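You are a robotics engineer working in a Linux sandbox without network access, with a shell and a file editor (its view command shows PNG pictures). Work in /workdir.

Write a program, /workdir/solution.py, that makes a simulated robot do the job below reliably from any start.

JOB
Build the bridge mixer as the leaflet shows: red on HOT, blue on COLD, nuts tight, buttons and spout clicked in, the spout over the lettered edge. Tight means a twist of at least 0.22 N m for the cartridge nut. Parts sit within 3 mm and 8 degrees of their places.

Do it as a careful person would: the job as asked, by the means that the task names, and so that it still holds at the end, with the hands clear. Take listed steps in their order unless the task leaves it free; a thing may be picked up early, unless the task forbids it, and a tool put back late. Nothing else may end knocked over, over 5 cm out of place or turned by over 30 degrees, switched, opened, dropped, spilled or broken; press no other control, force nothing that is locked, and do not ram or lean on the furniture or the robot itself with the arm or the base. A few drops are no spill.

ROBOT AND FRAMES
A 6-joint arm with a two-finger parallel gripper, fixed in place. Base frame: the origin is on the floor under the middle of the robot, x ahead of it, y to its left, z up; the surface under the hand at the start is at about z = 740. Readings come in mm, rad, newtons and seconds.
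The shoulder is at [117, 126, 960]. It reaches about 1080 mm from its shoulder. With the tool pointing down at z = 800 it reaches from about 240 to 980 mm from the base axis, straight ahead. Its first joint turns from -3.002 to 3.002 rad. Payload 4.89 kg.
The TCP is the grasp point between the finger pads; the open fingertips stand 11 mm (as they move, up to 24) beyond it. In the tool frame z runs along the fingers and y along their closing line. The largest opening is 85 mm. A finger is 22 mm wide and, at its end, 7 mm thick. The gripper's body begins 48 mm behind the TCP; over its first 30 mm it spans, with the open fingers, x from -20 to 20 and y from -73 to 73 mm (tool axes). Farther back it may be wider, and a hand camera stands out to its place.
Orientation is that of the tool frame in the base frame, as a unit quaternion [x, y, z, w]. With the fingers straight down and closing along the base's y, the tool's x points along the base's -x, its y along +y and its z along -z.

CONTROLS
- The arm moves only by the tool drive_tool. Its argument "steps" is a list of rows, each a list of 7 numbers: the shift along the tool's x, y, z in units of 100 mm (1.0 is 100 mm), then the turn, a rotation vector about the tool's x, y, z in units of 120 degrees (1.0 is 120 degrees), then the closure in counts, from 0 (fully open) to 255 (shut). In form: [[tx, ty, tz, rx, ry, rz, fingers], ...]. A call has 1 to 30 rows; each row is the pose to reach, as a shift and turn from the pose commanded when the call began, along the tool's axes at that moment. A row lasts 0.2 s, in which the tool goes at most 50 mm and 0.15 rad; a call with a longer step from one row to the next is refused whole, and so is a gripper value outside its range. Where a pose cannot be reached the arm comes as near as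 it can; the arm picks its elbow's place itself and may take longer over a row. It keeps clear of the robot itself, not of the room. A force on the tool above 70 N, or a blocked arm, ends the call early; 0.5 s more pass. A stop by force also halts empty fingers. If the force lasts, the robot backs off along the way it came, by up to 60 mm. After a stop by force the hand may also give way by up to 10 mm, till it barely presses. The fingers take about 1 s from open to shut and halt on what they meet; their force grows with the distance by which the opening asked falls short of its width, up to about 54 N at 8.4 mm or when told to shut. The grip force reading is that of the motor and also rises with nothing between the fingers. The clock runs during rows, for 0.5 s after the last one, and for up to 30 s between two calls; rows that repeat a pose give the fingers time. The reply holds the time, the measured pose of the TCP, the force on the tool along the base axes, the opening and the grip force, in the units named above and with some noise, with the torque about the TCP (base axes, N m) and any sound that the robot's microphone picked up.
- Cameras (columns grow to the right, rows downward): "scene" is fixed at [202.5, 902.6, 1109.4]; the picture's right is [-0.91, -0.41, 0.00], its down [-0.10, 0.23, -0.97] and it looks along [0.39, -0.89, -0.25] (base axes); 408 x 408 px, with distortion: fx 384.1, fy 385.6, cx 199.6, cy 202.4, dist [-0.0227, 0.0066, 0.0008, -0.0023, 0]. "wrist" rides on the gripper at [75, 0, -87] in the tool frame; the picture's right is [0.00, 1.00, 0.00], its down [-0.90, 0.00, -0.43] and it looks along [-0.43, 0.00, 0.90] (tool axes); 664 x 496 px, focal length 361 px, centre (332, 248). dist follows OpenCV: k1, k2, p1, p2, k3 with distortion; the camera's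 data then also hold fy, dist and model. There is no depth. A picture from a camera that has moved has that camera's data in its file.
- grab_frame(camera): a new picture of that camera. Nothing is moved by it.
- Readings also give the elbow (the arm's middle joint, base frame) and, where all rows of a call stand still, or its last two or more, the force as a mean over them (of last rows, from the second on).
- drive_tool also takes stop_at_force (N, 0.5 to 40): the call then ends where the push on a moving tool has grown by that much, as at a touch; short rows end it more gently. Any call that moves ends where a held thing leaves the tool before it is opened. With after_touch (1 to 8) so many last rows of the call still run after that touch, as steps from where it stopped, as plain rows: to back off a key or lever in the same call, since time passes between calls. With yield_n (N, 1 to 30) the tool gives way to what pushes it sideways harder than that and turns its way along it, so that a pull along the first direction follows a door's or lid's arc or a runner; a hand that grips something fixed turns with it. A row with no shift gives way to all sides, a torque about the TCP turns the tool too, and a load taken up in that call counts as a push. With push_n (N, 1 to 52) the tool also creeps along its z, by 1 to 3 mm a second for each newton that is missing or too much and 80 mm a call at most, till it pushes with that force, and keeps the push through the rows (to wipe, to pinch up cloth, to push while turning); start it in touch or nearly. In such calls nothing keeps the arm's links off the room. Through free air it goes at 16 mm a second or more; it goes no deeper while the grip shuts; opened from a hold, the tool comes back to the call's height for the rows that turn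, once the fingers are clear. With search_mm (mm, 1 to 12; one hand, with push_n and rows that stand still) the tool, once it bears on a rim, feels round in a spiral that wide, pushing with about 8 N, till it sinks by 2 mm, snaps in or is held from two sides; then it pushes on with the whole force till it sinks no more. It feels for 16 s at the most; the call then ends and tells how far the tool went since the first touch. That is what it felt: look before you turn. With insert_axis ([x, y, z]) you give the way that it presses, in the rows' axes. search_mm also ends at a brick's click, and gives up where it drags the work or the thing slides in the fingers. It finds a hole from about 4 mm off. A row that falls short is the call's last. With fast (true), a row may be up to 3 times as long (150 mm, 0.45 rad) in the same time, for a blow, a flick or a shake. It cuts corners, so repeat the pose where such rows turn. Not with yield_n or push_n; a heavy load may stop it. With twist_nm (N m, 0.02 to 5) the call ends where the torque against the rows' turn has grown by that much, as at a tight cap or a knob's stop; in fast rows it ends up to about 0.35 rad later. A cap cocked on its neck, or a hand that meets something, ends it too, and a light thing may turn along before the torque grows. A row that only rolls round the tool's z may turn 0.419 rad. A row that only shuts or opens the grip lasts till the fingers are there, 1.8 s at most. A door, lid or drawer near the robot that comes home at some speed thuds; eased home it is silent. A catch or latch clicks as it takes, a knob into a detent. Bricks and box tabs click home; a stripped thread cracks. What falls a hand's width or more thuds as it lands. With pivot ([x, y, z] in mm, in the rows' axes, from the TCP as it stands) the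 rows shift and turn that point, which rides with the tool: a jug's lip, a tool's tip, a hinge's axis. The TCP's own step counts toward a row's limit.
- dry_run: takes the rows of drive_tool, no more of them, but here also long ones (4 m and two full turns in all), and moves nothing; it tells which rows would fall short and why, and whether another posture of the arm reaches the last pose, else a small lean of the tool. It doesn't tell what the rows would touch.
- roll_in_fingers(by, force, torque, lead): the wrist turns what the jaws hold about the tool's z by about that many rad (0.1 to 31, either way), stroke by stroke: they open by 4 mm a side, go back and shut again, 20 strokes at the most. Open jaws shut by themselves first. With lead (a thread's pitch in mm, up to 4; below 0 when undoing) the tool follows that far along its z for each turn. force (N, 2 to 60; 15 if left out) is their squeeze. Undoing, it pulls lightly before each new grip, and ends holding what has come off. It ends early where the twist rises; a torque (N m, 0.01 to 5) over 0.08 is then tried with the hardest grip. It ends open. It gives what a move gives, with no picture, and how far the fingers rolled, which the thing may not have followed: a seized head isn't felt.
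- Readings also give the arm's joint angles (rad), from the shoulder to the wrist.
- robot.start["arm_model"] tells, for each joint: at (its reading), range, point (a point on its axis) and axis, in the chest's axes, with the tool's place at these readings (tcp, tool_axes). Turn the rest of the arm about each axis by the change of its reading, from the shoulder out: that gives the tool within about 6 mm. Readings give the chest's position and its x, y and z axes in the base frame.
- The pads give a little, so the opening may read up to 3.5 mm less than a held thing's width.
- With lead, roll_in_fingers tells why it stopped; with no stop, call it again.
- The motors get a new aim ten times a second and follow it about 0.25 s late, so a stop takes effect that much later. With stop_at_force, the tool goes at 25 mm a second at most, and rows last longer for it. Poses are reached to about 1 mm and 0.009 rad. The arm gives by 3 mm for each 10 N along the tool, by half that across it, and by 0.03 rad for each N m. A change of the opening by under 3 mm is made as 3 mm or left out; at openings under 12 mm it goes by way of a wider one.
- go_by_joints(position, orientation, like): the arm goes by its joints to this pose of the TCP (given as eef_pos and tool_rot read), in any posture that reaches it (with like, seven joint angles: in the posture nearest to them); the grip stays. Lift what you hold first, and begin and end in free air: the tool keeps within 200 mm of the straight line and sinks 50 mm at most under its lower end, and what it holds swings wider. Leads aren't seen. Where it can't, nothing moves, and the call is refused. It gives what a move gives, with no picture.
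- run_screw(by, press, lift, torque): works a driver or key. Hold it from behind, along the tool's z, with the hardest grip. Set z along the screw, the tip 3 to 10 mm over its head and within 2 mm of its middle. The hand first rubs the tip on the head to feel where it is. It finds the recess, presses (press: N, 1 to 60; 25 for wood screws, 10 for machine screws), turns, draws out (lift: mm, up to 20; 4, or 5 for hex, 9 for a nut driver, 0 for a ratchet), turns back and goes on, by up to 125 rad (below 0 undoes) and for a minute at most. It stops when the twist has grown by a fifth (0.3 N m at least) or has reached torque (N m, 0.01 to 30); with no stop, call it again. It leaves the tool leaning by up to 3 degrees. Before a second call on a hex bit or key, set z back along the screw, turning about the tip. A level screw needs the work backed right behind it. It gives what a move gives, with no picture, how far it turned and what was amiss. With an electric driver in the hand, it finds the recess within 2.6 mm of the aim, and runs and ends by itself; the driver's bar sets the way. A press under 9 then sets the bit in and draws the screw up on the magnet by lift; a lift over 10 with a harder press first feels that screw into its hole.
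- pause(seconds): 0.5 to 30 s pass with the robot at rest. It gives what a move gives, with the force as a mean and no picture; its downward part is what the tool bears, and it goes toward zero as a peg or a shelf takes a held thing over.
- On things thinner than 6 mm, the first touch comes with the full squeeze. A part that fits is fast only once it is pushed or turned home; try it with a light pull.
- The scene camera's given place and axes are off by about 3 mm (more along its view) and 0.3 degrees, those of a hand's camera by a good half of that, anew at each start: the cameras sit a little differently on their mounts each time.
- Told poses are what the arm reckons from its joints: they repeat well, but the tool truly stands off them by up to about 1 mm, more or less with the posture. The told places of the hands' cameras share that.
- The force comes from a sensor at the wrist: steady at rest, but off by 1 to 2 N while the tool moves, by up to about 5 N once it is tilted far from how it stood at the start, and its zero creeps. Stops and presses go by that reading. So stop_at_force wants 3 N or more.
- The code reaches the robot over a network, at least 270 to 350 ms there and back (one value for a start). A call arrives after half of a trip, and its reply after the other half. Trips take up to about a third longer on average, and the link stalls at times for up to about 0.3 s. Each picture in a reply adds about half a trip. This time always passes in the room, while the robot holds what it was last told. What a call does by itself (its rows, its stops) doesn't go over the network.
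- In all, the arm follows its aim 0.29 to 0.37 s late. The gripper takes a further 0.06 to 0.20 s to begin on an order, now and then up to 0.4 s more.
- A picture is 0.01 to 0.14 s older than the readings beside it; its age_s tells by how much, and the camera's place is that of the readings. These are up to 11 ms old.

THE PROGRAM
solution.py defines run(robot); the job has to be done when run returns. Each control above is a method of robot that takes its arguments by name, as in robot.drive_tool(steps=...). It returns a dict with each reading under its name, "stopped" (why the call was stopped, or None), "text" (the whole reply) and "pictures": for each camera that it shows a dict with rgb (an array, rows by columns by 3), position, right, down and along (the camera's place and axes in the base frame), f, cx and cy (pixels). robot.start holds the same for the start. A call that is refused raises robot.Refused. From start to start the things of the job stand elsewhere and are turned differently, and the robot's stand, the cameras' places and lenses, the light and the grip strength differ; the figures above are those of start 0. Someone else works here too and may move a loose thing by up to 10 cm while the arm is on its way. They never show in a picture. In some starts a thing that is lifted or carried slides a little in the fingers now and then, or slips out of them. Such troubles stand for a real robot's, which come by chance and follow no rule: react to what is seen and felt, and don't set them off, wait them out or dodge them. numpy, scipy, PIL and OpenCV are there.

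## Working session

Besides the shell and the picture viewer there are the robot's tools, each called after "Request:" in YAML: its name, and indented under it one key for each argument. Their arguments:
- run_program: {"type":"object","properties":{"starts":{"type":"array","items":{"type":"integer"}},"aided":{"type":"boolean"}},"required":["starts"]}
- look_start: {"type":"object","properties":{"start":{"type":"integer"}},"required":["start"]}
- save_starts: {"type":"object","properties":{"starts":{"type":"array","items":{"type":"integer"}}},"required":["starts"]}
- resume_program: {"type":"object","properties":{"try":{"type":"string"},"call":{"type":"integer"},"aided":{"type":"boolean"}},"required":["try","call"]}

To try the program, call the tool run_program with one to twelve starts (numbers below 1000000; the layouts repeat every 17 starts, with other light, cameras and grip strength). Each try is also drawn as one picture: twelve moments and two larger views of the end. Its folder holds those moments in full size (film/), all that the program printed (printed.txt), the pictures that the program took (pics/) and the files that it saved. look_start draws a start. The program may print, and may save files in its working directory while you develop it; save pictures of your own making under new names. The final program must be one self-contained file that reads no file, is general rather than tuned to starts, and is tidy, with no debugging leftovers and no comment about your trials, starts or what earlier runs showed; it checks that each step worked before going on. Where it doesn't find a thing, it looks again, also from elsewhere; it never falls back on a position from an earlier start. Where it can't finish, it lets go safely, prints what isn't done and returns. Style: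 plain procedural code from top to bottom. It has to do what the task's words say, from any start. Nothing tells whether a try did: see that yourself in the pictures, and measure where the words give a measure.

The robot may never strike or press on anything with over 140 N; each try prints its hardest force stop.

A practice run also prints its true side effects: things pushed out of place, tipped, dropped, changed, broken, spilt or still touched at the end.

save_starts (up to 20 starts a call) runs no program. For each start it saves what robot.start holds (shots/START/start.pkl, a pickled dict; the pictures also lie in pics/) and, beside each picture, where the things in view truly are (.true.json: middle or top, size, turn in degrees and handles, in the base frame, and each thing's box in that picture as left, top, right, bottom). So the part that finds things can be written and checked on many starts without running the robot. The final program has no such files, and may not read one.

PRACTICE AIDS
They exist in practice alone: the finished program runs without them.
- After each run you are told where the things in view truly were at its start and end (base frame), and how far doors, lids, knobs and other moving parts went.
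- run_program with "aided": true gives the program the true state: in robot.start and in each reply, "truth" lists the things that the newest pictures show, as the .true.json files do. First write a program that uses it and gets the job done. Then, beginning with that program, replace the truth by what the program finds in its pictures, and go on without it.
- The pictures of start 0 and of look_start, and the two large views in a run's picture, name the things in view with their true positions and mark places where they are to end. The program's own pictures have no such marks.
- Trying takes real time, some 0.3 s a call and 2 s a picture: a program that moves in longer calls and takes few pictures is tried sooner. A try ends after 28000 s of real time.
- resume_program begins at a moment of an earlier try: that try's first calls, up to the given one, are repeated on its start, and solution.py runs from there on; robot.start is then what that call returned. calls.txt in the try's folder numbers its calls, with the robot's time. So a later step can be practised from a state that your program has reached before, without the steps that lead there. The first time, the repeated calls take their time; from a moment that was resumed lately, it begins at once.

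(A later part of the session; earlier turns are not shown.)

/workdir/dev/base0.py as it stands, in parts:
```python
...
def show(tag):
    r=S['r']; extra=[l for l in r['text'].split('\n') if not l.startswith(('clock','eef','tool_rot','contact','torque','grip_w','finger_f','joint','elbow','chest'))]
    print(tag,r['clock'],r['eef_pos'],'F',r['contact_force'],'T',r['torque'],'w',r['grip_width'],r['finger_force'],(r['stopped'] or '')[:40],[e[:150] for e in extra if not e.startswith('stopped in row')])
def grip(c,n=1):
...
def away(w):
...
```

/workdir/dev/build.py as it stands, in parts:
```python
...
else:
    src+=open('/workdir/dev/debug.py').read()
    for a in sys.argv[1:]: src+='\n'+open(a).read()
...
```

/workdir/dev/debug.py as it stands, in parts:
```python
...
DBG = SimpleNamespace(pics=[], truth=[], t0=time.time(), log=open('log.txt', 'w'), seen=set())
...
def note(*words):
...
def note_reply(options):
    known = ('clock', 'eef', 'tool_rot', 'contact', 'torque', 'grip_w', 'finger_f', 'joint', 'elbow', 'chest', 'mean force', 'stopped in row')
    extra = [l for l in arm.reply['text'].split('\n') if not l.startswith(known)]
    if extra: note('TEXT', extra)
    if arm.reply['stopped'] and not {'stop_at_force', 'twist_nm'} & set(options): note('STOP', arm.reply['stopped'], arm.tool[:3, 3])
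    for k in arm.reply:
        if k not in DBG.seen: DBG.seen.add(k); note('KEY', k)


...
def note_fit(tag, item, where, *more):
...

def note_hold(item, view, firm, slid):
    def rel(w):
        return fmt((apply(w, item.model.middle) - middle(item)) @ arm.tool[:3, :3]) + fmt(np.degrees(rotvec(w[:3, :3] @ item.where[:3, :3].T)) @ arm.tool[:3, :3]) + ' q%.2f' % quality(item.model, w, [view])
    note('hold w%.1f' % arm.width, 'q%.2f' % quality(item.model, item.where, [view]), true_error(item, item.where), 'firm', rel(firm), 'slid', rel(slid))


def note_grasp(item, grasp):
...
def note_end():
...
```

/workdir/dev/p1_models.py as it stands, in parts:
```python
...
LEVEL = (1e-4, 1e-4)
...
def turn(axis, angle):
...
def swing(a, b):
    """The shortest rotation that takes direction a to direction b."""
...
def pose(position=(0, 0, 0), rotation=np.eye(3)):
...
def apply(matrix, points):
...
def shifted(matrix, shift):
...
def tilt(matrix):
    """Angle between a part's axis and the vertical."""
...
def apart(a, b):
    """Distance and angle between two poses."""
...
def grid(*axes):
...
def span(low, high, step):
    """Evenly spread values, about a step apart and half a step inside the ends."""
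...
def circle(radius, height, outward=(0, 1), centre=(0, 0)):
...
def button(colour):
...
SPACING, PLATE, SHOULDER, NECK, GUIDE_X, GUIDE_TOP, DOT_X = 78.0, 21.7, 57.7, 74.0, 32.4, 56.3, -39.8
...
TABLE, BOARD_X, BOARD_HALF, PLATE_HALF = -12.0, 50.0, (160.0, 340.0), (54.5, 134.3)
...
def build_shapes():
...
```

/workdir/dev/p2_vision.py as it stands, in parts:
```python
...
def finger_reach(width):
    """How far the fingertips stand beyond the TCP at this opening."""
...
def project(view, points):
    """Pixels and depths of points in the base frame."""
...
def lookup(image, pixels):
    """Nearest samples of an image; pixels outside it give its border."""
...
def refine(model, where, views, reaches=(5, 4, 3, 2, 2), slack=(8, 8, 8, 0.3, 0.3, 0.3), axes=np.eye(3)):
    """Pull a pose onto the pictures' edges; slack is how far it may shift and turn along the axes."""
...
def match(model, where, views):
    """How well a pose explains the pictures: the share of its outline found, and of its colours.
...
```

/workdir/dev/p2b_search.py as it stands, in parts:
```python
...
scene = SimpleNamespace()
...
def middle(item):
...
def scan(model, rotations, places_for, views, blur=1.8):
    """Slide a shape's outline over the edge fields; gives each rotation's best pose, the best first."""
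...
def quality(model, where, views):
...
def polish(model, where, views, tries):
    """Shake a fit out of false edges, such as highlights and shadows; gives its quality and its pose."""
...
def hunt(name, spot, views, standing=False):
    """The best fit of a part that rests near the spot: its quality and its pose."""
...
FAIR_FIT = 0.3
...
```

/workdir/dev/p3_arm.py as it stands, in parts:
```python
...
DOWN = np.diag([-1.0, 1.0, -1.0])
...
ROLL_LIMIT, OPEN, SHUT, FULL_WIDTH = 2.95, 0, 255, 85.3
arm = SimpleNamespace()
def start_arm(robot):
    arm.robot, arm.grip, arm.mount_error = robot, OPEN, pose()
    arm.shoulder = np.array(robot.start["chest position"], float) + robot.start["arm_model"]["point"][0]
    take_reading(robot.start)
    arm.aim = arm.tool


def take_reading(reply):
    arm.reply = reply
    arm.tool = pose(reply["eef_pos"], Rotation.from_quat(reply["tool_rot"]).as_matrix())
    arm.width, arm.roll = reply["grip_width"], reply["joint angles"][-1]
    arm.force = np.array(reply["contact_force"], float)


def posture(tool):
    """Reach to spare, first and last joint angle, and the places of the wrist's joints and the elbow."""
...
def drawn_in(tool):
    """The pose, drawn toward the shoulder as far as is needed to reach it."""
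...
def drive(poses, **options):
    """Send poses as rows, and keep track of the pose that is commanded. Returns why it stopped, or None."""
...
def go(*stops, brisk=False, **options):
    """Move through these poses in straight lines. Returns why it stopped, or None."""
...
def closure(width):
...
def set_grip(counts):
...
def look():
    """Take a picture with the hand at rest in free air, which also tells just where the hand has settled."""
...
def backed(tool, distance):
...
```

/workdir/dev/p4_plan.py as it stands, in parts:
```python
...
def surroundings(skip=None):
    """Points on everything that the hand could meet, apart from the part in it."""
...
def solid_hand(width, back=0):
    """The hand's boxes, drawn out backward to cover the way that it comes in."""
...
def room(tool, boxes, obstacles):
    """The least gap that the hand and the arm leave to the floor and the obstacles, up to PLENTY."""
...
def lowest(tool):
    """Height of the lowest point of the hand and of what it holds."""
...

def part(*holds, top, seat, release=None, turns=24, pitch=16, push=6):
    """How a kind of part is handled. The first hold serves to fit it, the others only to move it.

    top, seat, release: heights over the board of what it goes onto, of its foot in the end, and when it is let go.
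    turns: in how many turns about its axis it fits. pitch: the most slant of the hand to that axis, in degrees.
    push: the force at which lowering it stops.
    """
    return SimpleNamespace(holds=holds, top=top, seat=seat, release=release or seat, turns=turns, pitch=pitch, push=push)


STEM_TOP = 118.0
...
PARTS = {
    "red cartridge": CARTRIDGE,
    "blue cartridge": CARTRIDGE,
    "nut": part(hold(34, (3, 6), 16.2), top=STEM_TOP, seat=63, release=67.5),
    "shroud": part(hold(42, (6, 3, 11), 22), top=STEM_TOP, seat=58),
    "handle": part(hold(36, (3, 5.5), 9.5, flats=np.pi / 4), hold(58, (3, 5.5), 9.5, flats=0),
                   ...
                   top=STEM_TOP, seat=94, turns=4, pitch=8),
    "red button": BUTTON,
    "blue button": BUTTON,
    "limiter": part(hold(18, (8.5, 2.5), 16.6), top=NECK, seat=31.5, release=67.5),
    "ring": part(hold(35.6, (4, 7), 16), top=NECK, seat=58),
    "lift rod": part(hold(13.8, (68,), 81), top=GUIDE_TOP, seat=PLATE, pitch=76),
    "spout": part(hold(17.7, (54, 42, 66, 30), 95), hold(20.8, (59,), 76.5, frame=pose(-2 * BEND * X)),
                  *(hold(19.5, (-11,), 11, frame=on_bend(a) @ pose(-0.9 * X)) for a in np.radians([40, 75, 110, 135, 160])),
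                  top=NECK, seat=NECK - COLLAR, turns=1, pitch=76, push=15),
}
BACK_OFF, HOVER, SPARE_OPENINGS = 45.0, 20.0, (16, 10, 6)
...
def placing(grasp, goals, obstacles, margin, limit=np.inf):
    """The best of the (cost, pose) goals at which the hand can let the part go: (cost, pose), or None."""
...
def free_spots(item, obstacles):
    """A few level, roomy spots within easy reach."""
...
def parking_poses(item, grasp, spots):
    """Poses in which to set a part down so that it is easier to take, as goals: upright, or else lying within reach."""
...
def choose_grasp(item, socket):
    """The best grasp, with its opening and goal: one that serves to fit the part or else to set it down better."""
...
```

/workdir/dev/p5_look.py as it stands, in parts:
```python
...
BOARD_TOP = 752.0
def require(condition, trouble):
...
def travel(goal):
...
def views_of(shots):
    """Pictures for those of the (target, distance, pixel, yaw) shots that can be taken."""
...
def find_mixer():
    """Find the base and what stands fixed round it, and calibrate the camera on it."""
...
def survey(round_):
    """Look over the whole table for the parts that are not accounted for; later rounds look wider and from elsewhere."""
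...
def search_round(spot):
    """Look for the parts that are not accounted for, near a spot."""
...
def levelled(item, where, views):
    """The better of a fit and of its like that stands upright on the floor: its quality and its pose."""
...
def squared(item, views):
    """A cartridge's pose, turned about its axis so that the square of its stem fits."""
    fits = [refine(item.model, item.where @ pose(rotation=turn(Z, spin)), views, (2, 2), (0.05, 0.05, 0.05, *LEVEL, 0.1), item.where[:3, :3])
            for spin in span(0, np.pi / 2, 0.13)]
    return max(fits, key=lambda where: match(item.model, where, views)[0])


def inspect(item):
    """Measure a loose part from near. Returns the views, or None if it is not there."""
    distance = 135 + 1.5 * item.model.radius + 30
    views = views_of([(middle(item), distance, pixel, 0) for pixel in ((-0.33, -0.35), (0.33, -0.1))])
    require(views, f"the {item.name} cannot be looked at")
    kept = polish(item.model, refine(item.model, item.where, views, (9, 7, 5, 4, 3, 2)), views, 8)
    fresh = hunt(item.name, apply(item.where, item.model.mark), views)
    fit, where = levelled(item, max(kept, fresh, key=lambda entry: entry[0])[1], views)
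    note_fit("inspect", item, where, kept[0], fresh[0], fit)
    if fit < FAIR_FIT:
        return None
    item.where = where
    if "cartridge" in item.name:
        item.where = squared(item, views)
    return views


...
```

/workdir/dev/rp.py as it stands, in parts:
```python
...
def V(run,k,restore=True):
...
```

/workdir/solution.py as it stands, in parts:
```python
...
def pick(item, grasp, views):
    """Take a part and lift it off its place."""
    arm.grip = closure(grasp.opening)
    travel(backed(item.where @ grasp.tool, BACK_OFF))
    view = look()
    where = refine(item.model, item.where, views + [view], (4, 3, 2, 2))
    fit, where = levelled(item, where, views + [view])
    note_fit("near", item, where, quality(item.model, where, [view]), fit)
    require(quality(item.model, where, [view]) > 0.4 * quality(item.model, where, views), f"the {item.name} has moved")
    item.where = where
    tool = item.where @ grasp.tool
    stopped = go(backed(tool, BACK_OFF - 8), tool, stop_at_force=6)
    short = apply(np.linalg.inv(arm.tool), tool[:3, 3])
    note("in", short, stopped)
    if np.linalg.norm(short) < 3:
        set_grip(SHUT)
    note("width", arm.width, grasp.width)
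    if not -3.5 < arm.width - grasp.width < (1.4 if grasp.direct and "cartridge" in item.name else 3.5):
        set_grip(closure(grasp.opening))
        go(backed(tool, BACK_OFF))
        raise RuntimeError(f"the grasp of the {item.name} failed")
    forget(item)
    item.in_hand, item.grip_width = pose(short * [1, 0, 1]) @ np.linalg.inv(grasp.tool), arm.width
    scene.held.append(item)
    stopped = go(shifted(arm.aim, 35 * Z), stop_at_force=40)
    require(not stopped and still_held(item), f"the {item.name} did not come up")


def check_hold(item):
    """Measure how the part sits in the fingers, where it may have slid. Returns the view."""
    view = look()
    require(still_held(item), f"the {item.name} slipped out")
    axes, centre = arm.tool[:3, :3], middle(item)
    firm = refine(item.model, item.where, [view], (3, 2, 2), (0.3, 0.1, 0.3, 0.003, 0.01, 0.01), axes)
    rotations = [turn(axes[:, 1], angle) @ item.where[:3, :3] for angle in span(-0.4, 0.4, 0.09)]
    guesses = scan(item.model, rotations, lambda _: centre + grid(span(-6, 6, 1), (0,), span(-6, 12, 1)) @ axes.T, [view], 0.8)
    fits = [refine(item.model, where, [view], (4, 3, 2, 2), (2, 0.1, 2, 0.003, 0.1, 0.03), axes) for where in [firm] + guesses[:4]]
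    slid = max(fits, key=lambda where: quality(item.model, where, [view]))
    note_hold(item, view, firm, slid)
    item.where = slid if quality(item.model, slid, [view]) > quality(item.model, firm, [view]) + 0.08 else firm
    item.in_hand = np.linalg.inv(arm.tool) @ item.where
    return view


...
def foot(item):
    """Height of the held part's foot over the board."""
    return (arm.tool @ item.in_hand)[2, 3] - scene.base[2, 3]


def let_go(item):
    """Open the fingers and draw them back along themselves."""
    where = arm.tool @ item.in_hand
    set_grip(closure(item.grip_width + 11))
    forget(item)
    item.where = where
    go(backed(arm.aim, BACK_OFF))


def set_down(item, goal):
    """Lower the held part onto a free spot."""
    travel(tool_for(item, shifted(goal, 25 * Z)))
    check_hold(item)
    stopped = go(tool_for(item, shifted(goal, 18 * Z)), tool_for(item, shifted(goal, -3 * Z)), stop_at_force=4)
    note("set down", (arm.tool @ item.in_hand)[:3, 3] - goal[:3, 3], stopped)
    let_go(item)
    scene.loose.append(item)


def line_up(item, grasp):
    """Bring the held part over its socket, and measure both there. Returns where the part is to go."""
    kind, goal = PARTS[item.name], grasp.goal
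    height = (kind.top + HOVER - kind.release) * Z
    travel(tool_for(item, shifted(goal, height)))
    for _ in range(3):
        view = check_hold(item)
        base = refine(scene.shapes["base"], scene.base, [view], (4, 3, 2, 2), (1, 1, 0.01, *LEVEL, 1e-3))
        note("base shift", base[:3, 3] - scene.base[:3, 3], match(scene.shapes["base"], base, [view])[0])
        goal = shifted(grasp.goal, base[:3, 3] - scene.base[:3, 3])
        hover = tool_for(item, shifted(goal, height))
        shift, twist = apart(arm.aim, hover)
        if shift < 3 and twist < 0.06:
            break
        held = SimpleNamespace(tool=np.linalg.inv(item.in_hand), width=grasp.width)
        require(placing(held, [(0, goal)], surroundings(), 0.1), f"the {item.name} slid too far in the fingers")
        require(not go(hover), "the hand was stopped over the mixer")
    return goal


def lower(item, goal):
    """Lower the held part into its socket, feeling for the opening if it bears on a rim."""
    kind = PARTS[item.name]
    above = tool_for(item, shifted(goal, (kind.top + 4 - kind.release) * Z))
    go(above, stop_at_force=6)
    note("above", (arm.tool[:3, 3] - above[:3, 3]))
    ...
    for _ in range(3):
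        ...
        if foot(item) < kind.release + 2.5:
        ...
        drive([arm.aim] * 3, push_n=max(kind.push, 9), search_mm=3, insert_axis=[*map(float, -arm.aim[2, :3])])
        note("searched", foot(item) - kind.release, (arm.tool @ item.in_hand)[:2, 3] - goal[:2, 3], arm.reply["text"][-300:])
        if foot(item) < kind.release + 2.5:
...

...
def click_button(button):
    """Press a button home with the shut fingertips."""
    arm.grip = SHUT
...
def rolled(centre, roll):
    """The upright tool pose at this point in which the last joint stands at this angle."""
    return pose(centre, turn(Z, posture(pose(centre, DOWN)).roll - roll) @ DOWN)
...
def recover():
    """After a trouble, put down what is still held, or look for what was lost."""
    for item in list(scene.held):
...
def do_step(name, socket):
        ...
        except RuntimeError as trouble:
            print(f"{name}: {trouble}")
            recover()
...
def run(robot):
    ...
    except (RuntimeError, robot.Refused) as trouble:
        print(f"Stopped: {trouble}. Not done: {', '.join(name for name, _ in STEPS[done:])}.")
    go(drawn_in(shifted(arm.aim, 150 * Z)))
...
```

View /tmp/o.png

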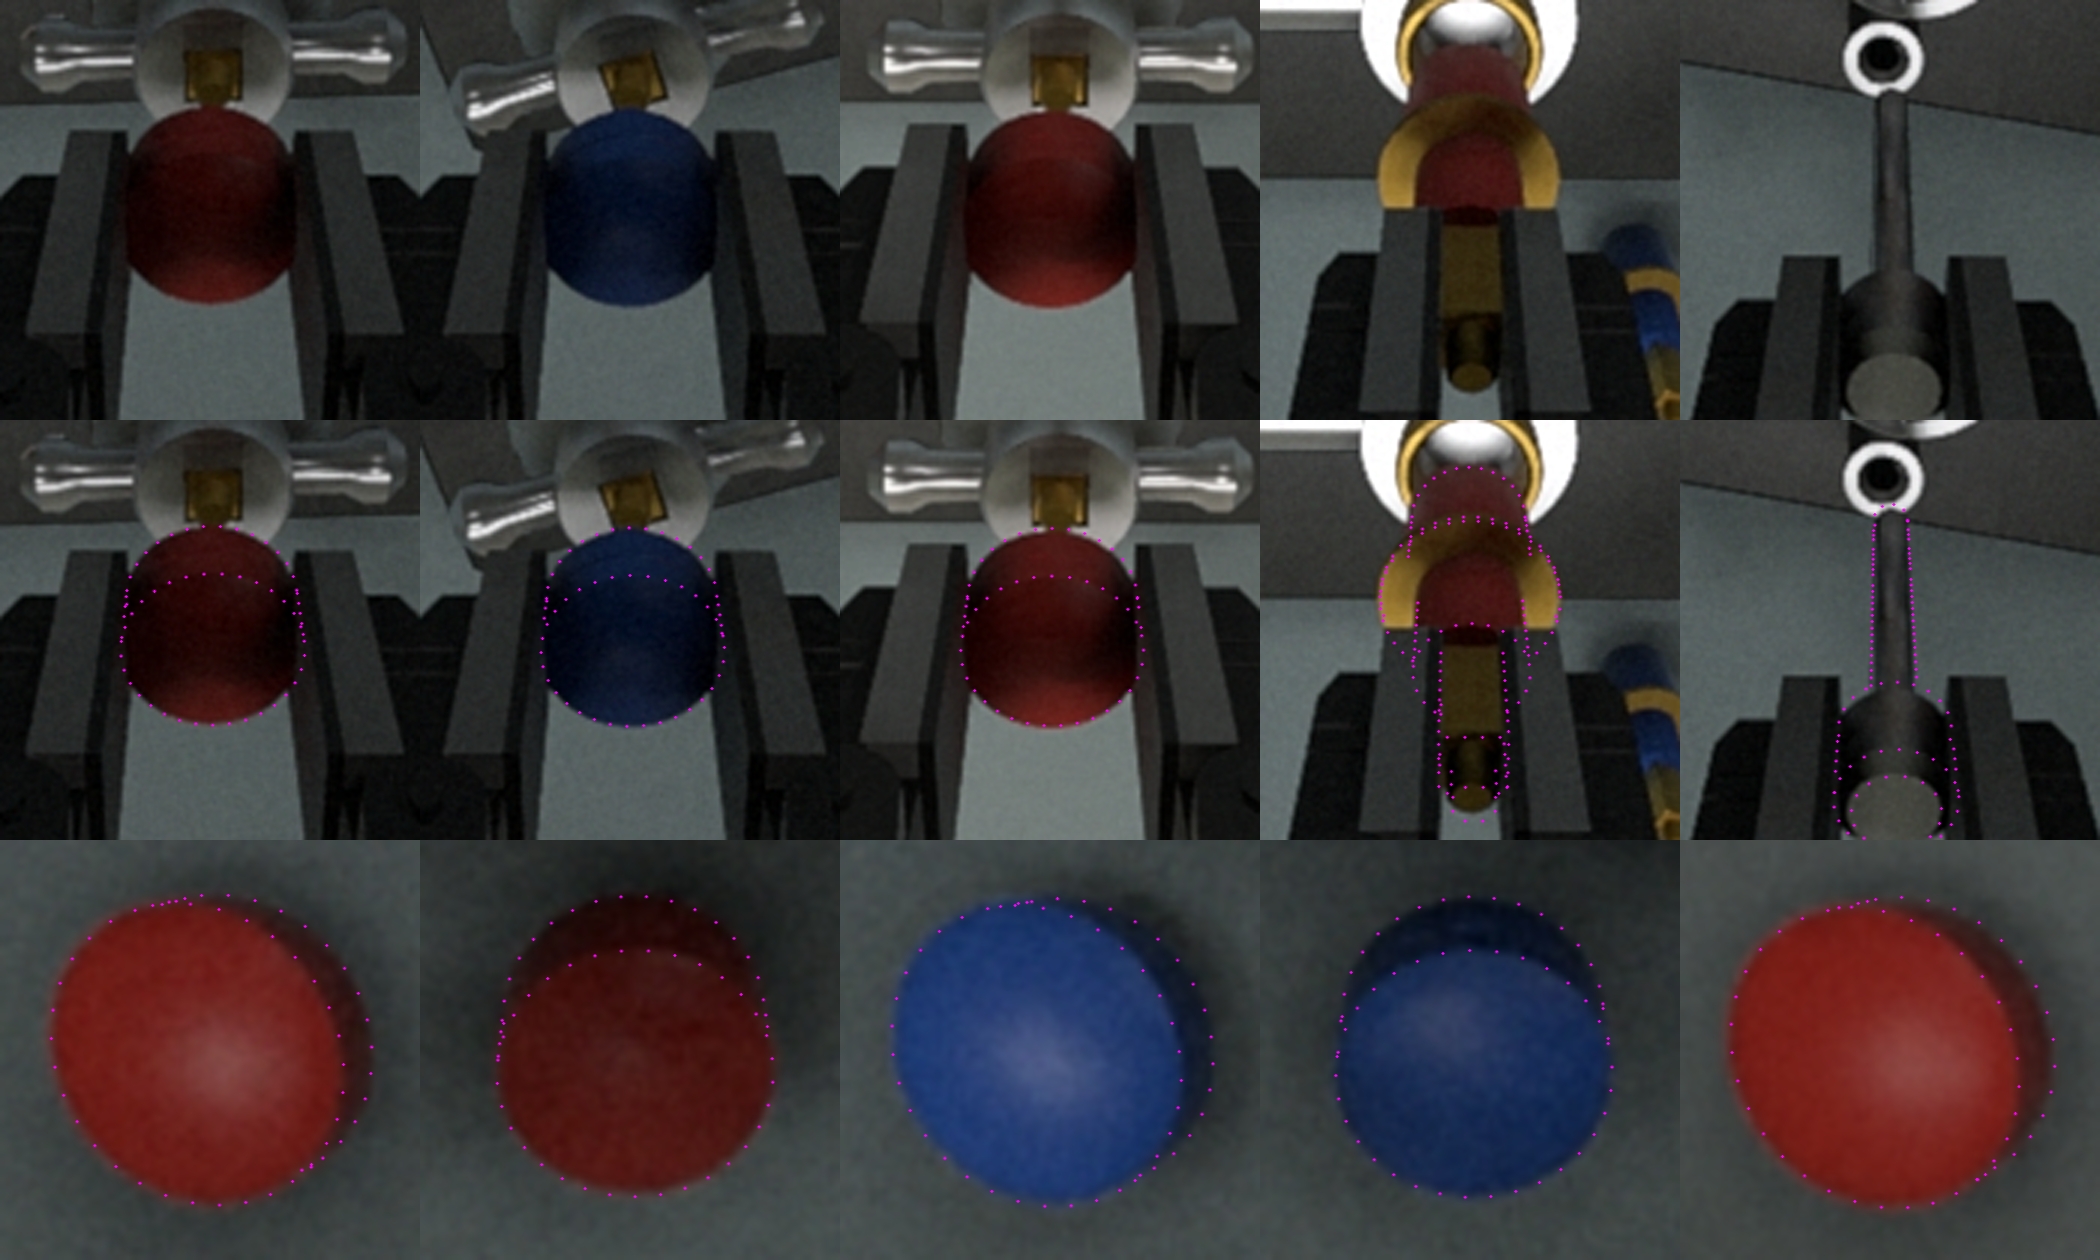

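```bash
cd /workdir; export OMP_NUM_THREADS=1 OPENBLAS_NUM_THREADS=1; cat > dev/p6_work.py <<'E'
# ---------------------------------------------------------------- carrying parts

def still_held(item):
    return arm.width > item.grip_width - 3.5


def pick(item, grasp, views):
    """Take a part and lift it off its place."""
    arm.grip = closure(grasp.opening)
    travel(backed(item.where @ grasp.tool, BACK_OFF))
    view = look()
    where = levelled(item, refine(item.model, item.where, views + [view], (4, 3, 2, 2)), views + [view])[1]
    note_fit("near", item, where, quality(item.model, where, [view]), quality(item.model, where, views))
    require(quality(item.model, where, [view]) > 0.4 * quality(item.model, where, views), "it has been moved")
    item.where = where
    tool = item.where @ grasp.tool
    go(backed(tool, BACK_OFF - 8), tool, stop_at_force=6)
    short = apply(np.linalg.inv(arm.tool), tool[:3, 3])
    note("in", short, arm.reply["stopped"])
    if np.linalg.norm(short) < 3:
        set_grip(SHUT)
    note("width", arm.width, grasp.width)
    if not -3.5 < arm.width - grasp.width < (1.4 if grasp.direct and "cartridge" in item.name else 3.5):
        set_grip(closure(grasp.opening))
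        go(backed(tool, BACK_OFF))
        raise RuntimeError("the grasp missed")
    forget(item)
    item.in_hand, item.grip_width, item.taken_at = pose(short * [1, 0, 1]) @ np.linalg.inv(grasp.tool), arm.width, tool
    scene.held.append(item)
    stopped = go(shifted(arm.aim, 35 * Z), stop_at_force=40)
    require(not stopped and still_held(item), "it did not come up")


def check_hold(item):
    """Measure how the part sits in the fingers, where it may have slid. Returns the view."""
    view = look()
    require(still_held(item), "it slipped out")
    model, axes, centre = item.model, arm.tool[:3, :3], middle(item)
    firm = refine(model, item.where, [view], (3, 2, 2), (0.3, 0.1, 0.3, 0.003, 0.01, 0.01), axes)
    rotations = [turn(axes[:, 1], angle) @ item.where[:3, :3] for angle in span(-0.4, 0.4, 0.09)]
    guesses = scan(model, rotations, lambda _: centre + grid(span(-6, 6, 1), (0,), span(-6, 12, 1)) @ axes.T, [view], 0.8)
    guesses = guesses[:3] + [shifted(item.where, -drop * Z) for drop in (0, 2, 4, 6, 9, 12)]
    slid = [refine(model, where, [view], (4, 3, 2, 2), (1, 0.1, 1, 0.003, 0.05, 0.03), axes) for where in guesses]

    def merit(where):
        shift, twist = apart(where, firm)
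        return quality(model, where, [view]) / (1 if where is firm else 1.2 + min(0.06 * shift + twist, 0.7))
    note_hold(item, view, firm, max(slid, key=merit), merit)
    item.where = max([firm] + slid, key=merit)
    item.in_hand = np.linalg.inv(arm.tool) @ item.where
    return view


def tool_for(item, goal):
    return goal @ np.linalg.inv(item.in_hand)


def present_grasp(item):
    return SimpleNamespace(tool=np.linalg.inv(item.in_hand), width=item.grip_width)


def let_go(item):
    """Open the fingers and draw them back along themselves."""
    where = arm.tool @ item.in_hand
    set_grip(closure(item.grip_width + 11))
    forget(item)
    item.where = where
    go(backed(arm.aim, BACK_OFF))


def set_down(item, goal):
    """Lower the held part until it touches down, and leave it there."""
    travel(tool_for(item, shifted(goal, 30 * Z)))
    tool = tool_for(item, goal)
    check_hold(item)
    if room(tool_for(item, goal), solid_hand(arm.width), surroundings()) > 0:
        tool = tool_for(item, goal)
    go(shifted(tool, 22 * Z), shifted(tool, -4 * Z), stop_at_force=4)
    note("set down", (arm.tool @ item.in_hand)[:3, 3] - goal[:3, 3], arm.reply["stopped"])
    let_go(item)
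    scene.loose.append(item)


def free_hand():
    """After a trouble, put down what is still held, or look for what was lost."""
    for item in list(scene.held):
        if still_held(item):
            go(shifted(arm.aim, np.clip(scene.base[2, 3] + STEM_TOP + 15 - lowest(arm.aim), 1, 80) * Z), stop_at_force=30)
        look()
        if still_held(item):
            grasp, obstacles = present_grasp(item), surroundings()
            found = placing(grasp, parking_poses(item, grasp, free_spots(item, obstacles)), obstacles, 1)
            set_down(item, found[1] if found else item.taken_at @ item.in_hand)
        else:
            forget(item)
            set_grip(closure(50))
            search_round(middle(item))


# ---------------------------------------------------------------- fitting parts

CLICK_FORCE, TIGHT = 50, 0.34


def foot(item):
    """Height of the held part's foot over the board."""
    return (arm.tool @ item.in_hand)[2, 3] - scene.base[2, 3]


def straight_down():
    """The direction of gravity along the tool's axes."""
    return [*map(float, -arm.aim[2, :3])]


def line_up(item, goal):
    """Bring the held part over its socket, and measure both there. Returns where the part is to go."""
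    kind = PARTS[item.name]
    height = (kind.top + HOVER - kind.release) * Z
    travel(tool_for(item, shifted(goal, height)))
    for _ in range(3):
        view = check_hold(item)
        base = refine(scene.shapes["base"], scene.base, [view], (4, 3, 2, 2), (1, 1, 0.01, *LEVEL, 1e-3))
        note("base shift", base[:3, 3] - scene.base[:3, 3], match(scene.shapes["base"], base, [view])[0])
        measured = shifted(goal, base[:3, 3] - scene.base[:3, 3])
        hover = tool_for(item, shifted(measured, height))
        shift, twist = apart(arm.aim, hover)
        if shift < 3 and twist < 0.06:
            break
        require(placing(present_grasp(item), [(0, measured)], surroundings(), 0.1), "it slid too far in the fingers")
        require(not go(hover), "the hand was stopped over the mixer")
    return measured


def lower(item, goal):
    """Lower the held part into its socket, feeling for the opening if it bears on a rim."""
    kind = PARTS[item.name]
    above = tool_for(item, shifted(goal, (kind.top + 4 - kind.release) * Z))
    go(above, stop_at_force=6)
    note("above", (arm.tool[:3, 3] - above[:3, 3]))
    arm.aim = arm.tool
    go(above, stop_at_force=6)
    overtravel = 0 if kind.release - kind.seat > 10 else 2.5 + 0.3 * kind.push
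    for _ in range(3):
        go(shifted(arm.aim, (tool_for(item, goal)[2, 3] - overtravel - arm.aim[2, 3]) * Z), stop_at_force=kind.push)
        note("lowered", foot(item) - kind.release, (arm.tool @ item.in_hand)[:2, 3] - goal[:2, 3], arm.force, arm.reply["stopped"])
        if still_held(item) and foot(item) > kind.release + kind.slack:
            drive([arm.aim] * 3, push_n=max(kind.push, 9), search_mm=3, insert_axis=straight_down())
            note("searched", foot(item) - kind.release, (arm.tool @ item.in_hand)[:2, 3] - goal[:2, 3])
        require(still_held(item), "it slipped out")
        if foot(item) < kind.release + kind.slack:
            return
    raise RuntimeError("it does not go in")


def press_home():
    """Push straight down, harder step by step, until a click is heard or the force is ample; then ease off."""
    for force in (25, CLICK_FORCE):
        if not arm.clicked:
            drive([arm.aim] * 8, push_n=force, insert_axis=straight_down())
            note("pressed", arm.tool[:3, 3], arm.force, arm.clicked)
    go(arm.tool)


def click_button(button):
    """Press a button home with the shut fingertips."""
    top = apply(button.where, (0, 0, 13 + finger_reach(0)))
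    rotation = swing(arm.aim[:3, 2], -Z) @ arm.aim[:3, :3]
    go(pose(top + 25 * Z, rotation))
    set_grip(SHUT)
    if go(pose(top - 6 * Z, rotation), stop_at_force=5):
        press_home()
    go(pose(top + 30 * Z, rotation))
    set_grip(closure(45))


def rolled(centre, roll):
    """The upright tool pose at this point in which the last joint stands at this angle."""
    return pose(centre, turn(Z, posture(pose(centre, DOWN)).roll - roll) @ DOWN)


def twist(angle, step, **options):
    """Roll the tool about its axis, in rows of this step."""
    turns = np.linspace(0, angle, max(1, int(np.ceil(abs(angle) / step))) + 1)[1:]
    return drive([arm.aim @ pose(rotation=turn(Z, a)) for a in turns], **options)


def tighten(nut):
    """Run a nut down its three turns with a light grip, then tighten it slowly. Returns whether it got tight."""
    width = PARTS["nut"].holds[0].width
    centre = np.array([*nut.where[:2, 3], scene.base[2, 3] + 69.5 + finger_reach(width)])
    arm.grip = closure(width + 10)
    blocked = go(rolled(centre + 30 * Z, arm.roll), rolled(centre, arm.roll), stop_at_force=8)
    quick, tight = 3, False
    for _ in range(0 if blocked else 12):
        twist(-ROLL_LIMIT - arm.roll, 0.41)
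        go(rolled(centre, -ROLL_LIMIT))
        set_grip(closure(width - 3) if quick else SHUT)
        if quick:
            quick = 0 if twist(2 * ROLL_LIMIT, 0.41, twist_nm=0.15, push_n=4) else quick - 1
        else:
            tight = "torque" in (twist(1.79, 0.06, twist_nm=TIGHT, push_n=4) or "")
        note("stroke", quick, arm.roll + ROLL_LIMIT, arm.reply["torque"][2], arm.tool[:3, 3] - centre, arm.reply["finger_force"], arm.reply["stopped"])
        set_grip(closure(width + 10))
        if tight:
            break
    go(rolled(centre + 55 * Z, arm.roll))
    return tight


def limiter_is_in(socket):
    """Whether green shows down in the bore from straight above, and none above the neck."""
    for view in views_of([(apply(socket, NECK * Z), 170, (0, -0.47), 0)]):
        def greenness(radius, height):
            points = apply(socket, np.array(circle(radius, height))[:, :3])
            red, green, blue = lookup(view.tone, project(view, points)[0]).T
            return green - (red + blue) / 2
        inside, outside = greenness(6, PARTS["limiter"].seat + 17), greenness(16, SHOULDER)
        note("green", np.percentile(inside, [10, 50, 90]) * 100, np.percentile(outside, [10, 50, 90]) * 100)
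        return np.percentile(inside, 70) > np.median(outside) + 0.1
    return False


def along_socket(item, socket, views):
    """The best fit of a part along its socket's axis: its quality and its pose."""
    kind, model = PARTS[item.name], item.model
    rotation = swing(item.where[:3, 2], Z) @ item.where[:3, :3]
    guesses = [pose(apply(socket, height * Z), rotation) for height in np.arange(kind.seat - 2, kind.top + 3, 2)]
    guesses = guesses[1:2] + sorted(guesses, key=lambda where: -quality(model, where, views))[:3]
    fits = [refine(model, where, views, (4, 3, 2, 2), (0.3, 0.3, 0.3, 0.01, 0.01, 0.1)) for where in guesses]
    return max(((quality(model, where, views), where) for where in fits), key=lambda fit: fit[0])


def confirm(item, socket):
    """See that a part sits in its place. One that does not counts as loose again, or as lost."""
    kind = PARTS[item.name]
    if item.name == "limiter":
        item.where = socket @ pose(kind.seat * Z)
        if limiter_is_in(socket):
            return True
        forget(item)
        return False
    views = [look()]
    for closer in (True, False):
        fit, where = along_socket(item, socket, views)
        local = np.linalg.inv(socket) @ where
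        turned = np.arctan2(local[1, 0], local[0, 0]) * kind.turns
        askew = abs(np.arctan2(np.sin(turned), np.cos(turned))) / kind.turns if item.name in ("handle", "spout") else 0
        note_fit("sits", item, where, fit, local[:3, 3] - kind.seat * Z, np.degrees(tilt(local)), np.degrees(askew))
        if fit > 0.22 and np.linalg.norm(local[:3, 3] - kind.seat * Z) < 2.9 and max(tilt(local), askew) < 0.12:
            item.where = where
            return True
        if closer:
            views += close_views(item)
    forget(item)
    if fit > 0.22:
        item.where = where
        scene.loose.append(item)
    return False


def fit_part(item, grasp, socket):
    """Put the held part in its place, and make it fast where it has to be."""
    goal = line_up(item, grasp.goal)
    arm.clicked = False
    lower(item, goal)
    if item.name == "spout":
        press_home()
    let_go(item)
    scene.fitted.append(item)
    fast = True
    if item.name == "nut":
        fast = tighten(item)
    elif "button" in item.name or item.name == "spout":
        if not arm.clicked and item.name != "spout":
            click_button(item)
        fast = arm.clicked
    require(confirm(item, socket), "it does not sit in its place")
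    if not fast:
        forget(item)
        scene.loose.append(item)
        raise RuntimeError("it is not fast")


# ---------------------------------------------------------------- the job

HOT, COLD, MIDDLE, GUIDE = (0, SPACING, 0), (0, -SPACING, 0), (0, 0, 0), (GUIDE_X, 0, 0)
STEPS = (("red cartridge", HOT), ("blue cartridge", COLD), ("nut", HOT), ("nut", COLD), ("shroud", HOT), ("shroud", COLD),
         ("handle", HOT), ("handle", COLD), ("red button", HOT), ("blue button", COLD),
         ("limiter", MIDDLE), ("ring", MIDDLE), ("lift rod", GUIDE), ("spout", MIDDLE))


def do_step(name, socket):
    """Find, fetch and fit one part, trying again after a trouble. Returns whether it is done."""
    for attempt in range(1, 10):
        try:
            free_hand()
            item, views = locate(name, socket, attempt)
            grasp = choose_grasp(item, socket)
            require(grasp, "it cannot be grasped where it is")
            note_grasp(item, grasp)
            pick(item, grasp, views)
            if grasp.direct:
                fit_part(item, grasp, socket)
                return True
            set_down(item, grasp.goal)
        except (RuntimeError, arm.robot.Refused) as trouble:
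            print(f"{name}: {trouble}")
            note("TROUBLE", trouble)
    return False


def stand_clear():
    """Put down whatever is still held, and lift the open hand away."""
    try:
        free_hand()
    except RuntimeError:
        for item in list(scene.held):
            go(shifted(arm.aim, (scene.base[2, 3] + TABLE - lowest(arm.aim)) * Z), stop_at_force=4)
            let_go(item)
    go(drawn_in(shifted(arm.aim, max(BOARD_TOP + 280 - arm.aim[2, 3], 1) * Z)))
    set_grip(OPEN)


def run(robot):
    start_arm(robot)
    vars(scene).update(shapes=build_shapes(), base=None, fixed=[], loose=[], fitted=[], held=[])
    left = list(STEPS)
    try:
        find_mixer()
        survey(0)
    except RuntimeError as trouble:
        print(f"looking round: {trouble}")
    while scene.fixed and left and do_step(left[0][0], scene.base @ pose(left[0][1])):
        note("===== done", left[0][0])
        left.pop(0)
    stand_clear()
    print("Not done: " + ", ".join(name for name, _ in left) if left else "The mixer is built.")
    note_end()
E
python3 - <<'E'
p=open('dev/p5_look.py').read()
a=p.index('def inspect(')
p=p[:a]+'''def close_views(item):
    return views_of([(middle(item), 165 + 1.5 * item.model.radius, pixel, 0) for pixel in ((-0.33, -0.35), (0.33, -0.1))])


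def inspect(item):
    """Measure a loose part from near. Returns the views, or None if it is not there."""
    views = close_views(item)
    require(views, "it cannot be looked at")
    kept = polish(item.model, refine(item.model, item.where, views, (9, 7, 5, 4, 3, 2)), views, 8)
    fresh = hunt(item.name, apply(item.where, item.model.mark), views)
    fit, where = levelled(item, max(kept, fresh, key=lambda entry: entry[0])[1], views)
    note_fit("inspect", item, where, kept[0], fresh[0], fit)
    if fit < FAIR_FIT:
        return None
    item.where = where
    if "cartridge" in item.name:
        item.where = squared(item, views)
    return views


def forget(item):
    for group in (scene.loose, scene.held, scene.fitted):
        group[:] = [other for other in group if other is not item]


def locate(name, socket, round_):
    """The loose part of this kind that is nearest to the socket, freshly measured, and the views of it."""
    if not any(item.name == name for item in scene.loose):
        survey(round_)
    for _ in range(3):
        choice = [item for item in scene.loose if item.name == name]
        if not choice:
            break
        item = min(choice, key=lambda other: np.linalg.norm(middle(other) - socket[:3, 3]))
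        views = inspect(item)
        if views:
            return item, views
        forget(item)
        search_round(middle(item))
    raise RuntimeError("it is not to be seen")


'''
open('dev/p5_look.py','w').write(p)
p=open('dev/p3_arm.py').read()
p=p.replace("arm.robot, arm.grip, arm.mount_error = robot, OPEN, pose()","arm.robot, arm.grip, arm.mount_error, arm.clicked = robot, OPEN, pose(), False")
p=p.replace('''    arm.force = np.array(reply["contact_force"], float)
''','''    arm.force = np.array(reply["contact_force"], float)
    arm.clicked |= any(sound in str(reply.get("heard")) for sound in ("snap", "click"))
''')
open('dev/p3_arm.py','w').write(p)
p=open('dev/p4_plan.py').read()
p=p.replace("turns=24, pitch=16, push=6):","turns=24, pitch=16, push=6, slack=2.5):")
p=p.replace('''    push: the force at which lowering it stops.
''','''    push, slack: the force at which lowering it stops, and how far short of its release that may happen.
''')
p=p.replace('''    return SimpleNamespace(holds=holds, top=top, seat=seat, release=release or seat, turns=turns, pitch=pitch, push=push)''','''    return SimpleNamespace(holds=holds, top=top, seat=seat, release=release or seat, turns=turns, pitch=pitch, push=push,
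                           slack=slack)''')
p=p.replace("turns=1, pitch=76, push=15)","turns=1, pitch=76, push=20, slack=6)")
open('dev/p4_plan.py','w').write(p)
p=open('dev/debug.py').read()
p=p.replace("def note_hold(item, view, firm, slid):","def note_hold(item, view, firm, slid, merit):").replace("'slid', rel(slid))","'slid', rel(slid), 'SLID' * int(merit(slid) > merit(firm)))")
p=p.replace("'mean force', 'stopped in row')","'mean force', 'stopped in row', 'joints allow')").replace('''    for k in arm.reply:
        if k not in DBG.seen: DBG.seen.add(k); note('KEY', k)
''','')
open('dev/debug.py','w').write(p)
E
python3 dev/build.py; cat > /tmp/t7.py <<'E'
exec(open('/workdir/dev/rp.py').read())
v=V('011_start1',87)
def greenness(radius, height):
    points = apply(scene.base, np.array(circle(radius, height))[:, :3])
    red, green, blue = lookup(v.tone, project(v, points)[0]).T
    return green - (red + blue) / 2
print(greenness(6,48.5).round(2),np.percentile(greenness(16,SHOULDER),[10,50,90]))
E
python3 /tmp/t7.py; df -h /workdir | tail -1
```

```text
1640 lines
[0.01 0.08 0.2  0.2  0.17 0.2  0.21 0.21 0.19 0.19 0.18 0.21 0.19 0.19
 0.18 0.19 0.27 0.17 0.07] [-0.00396523  0.00094008  0.01002331]
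/dev/vda        252G  1.9G   80G   3% /
```

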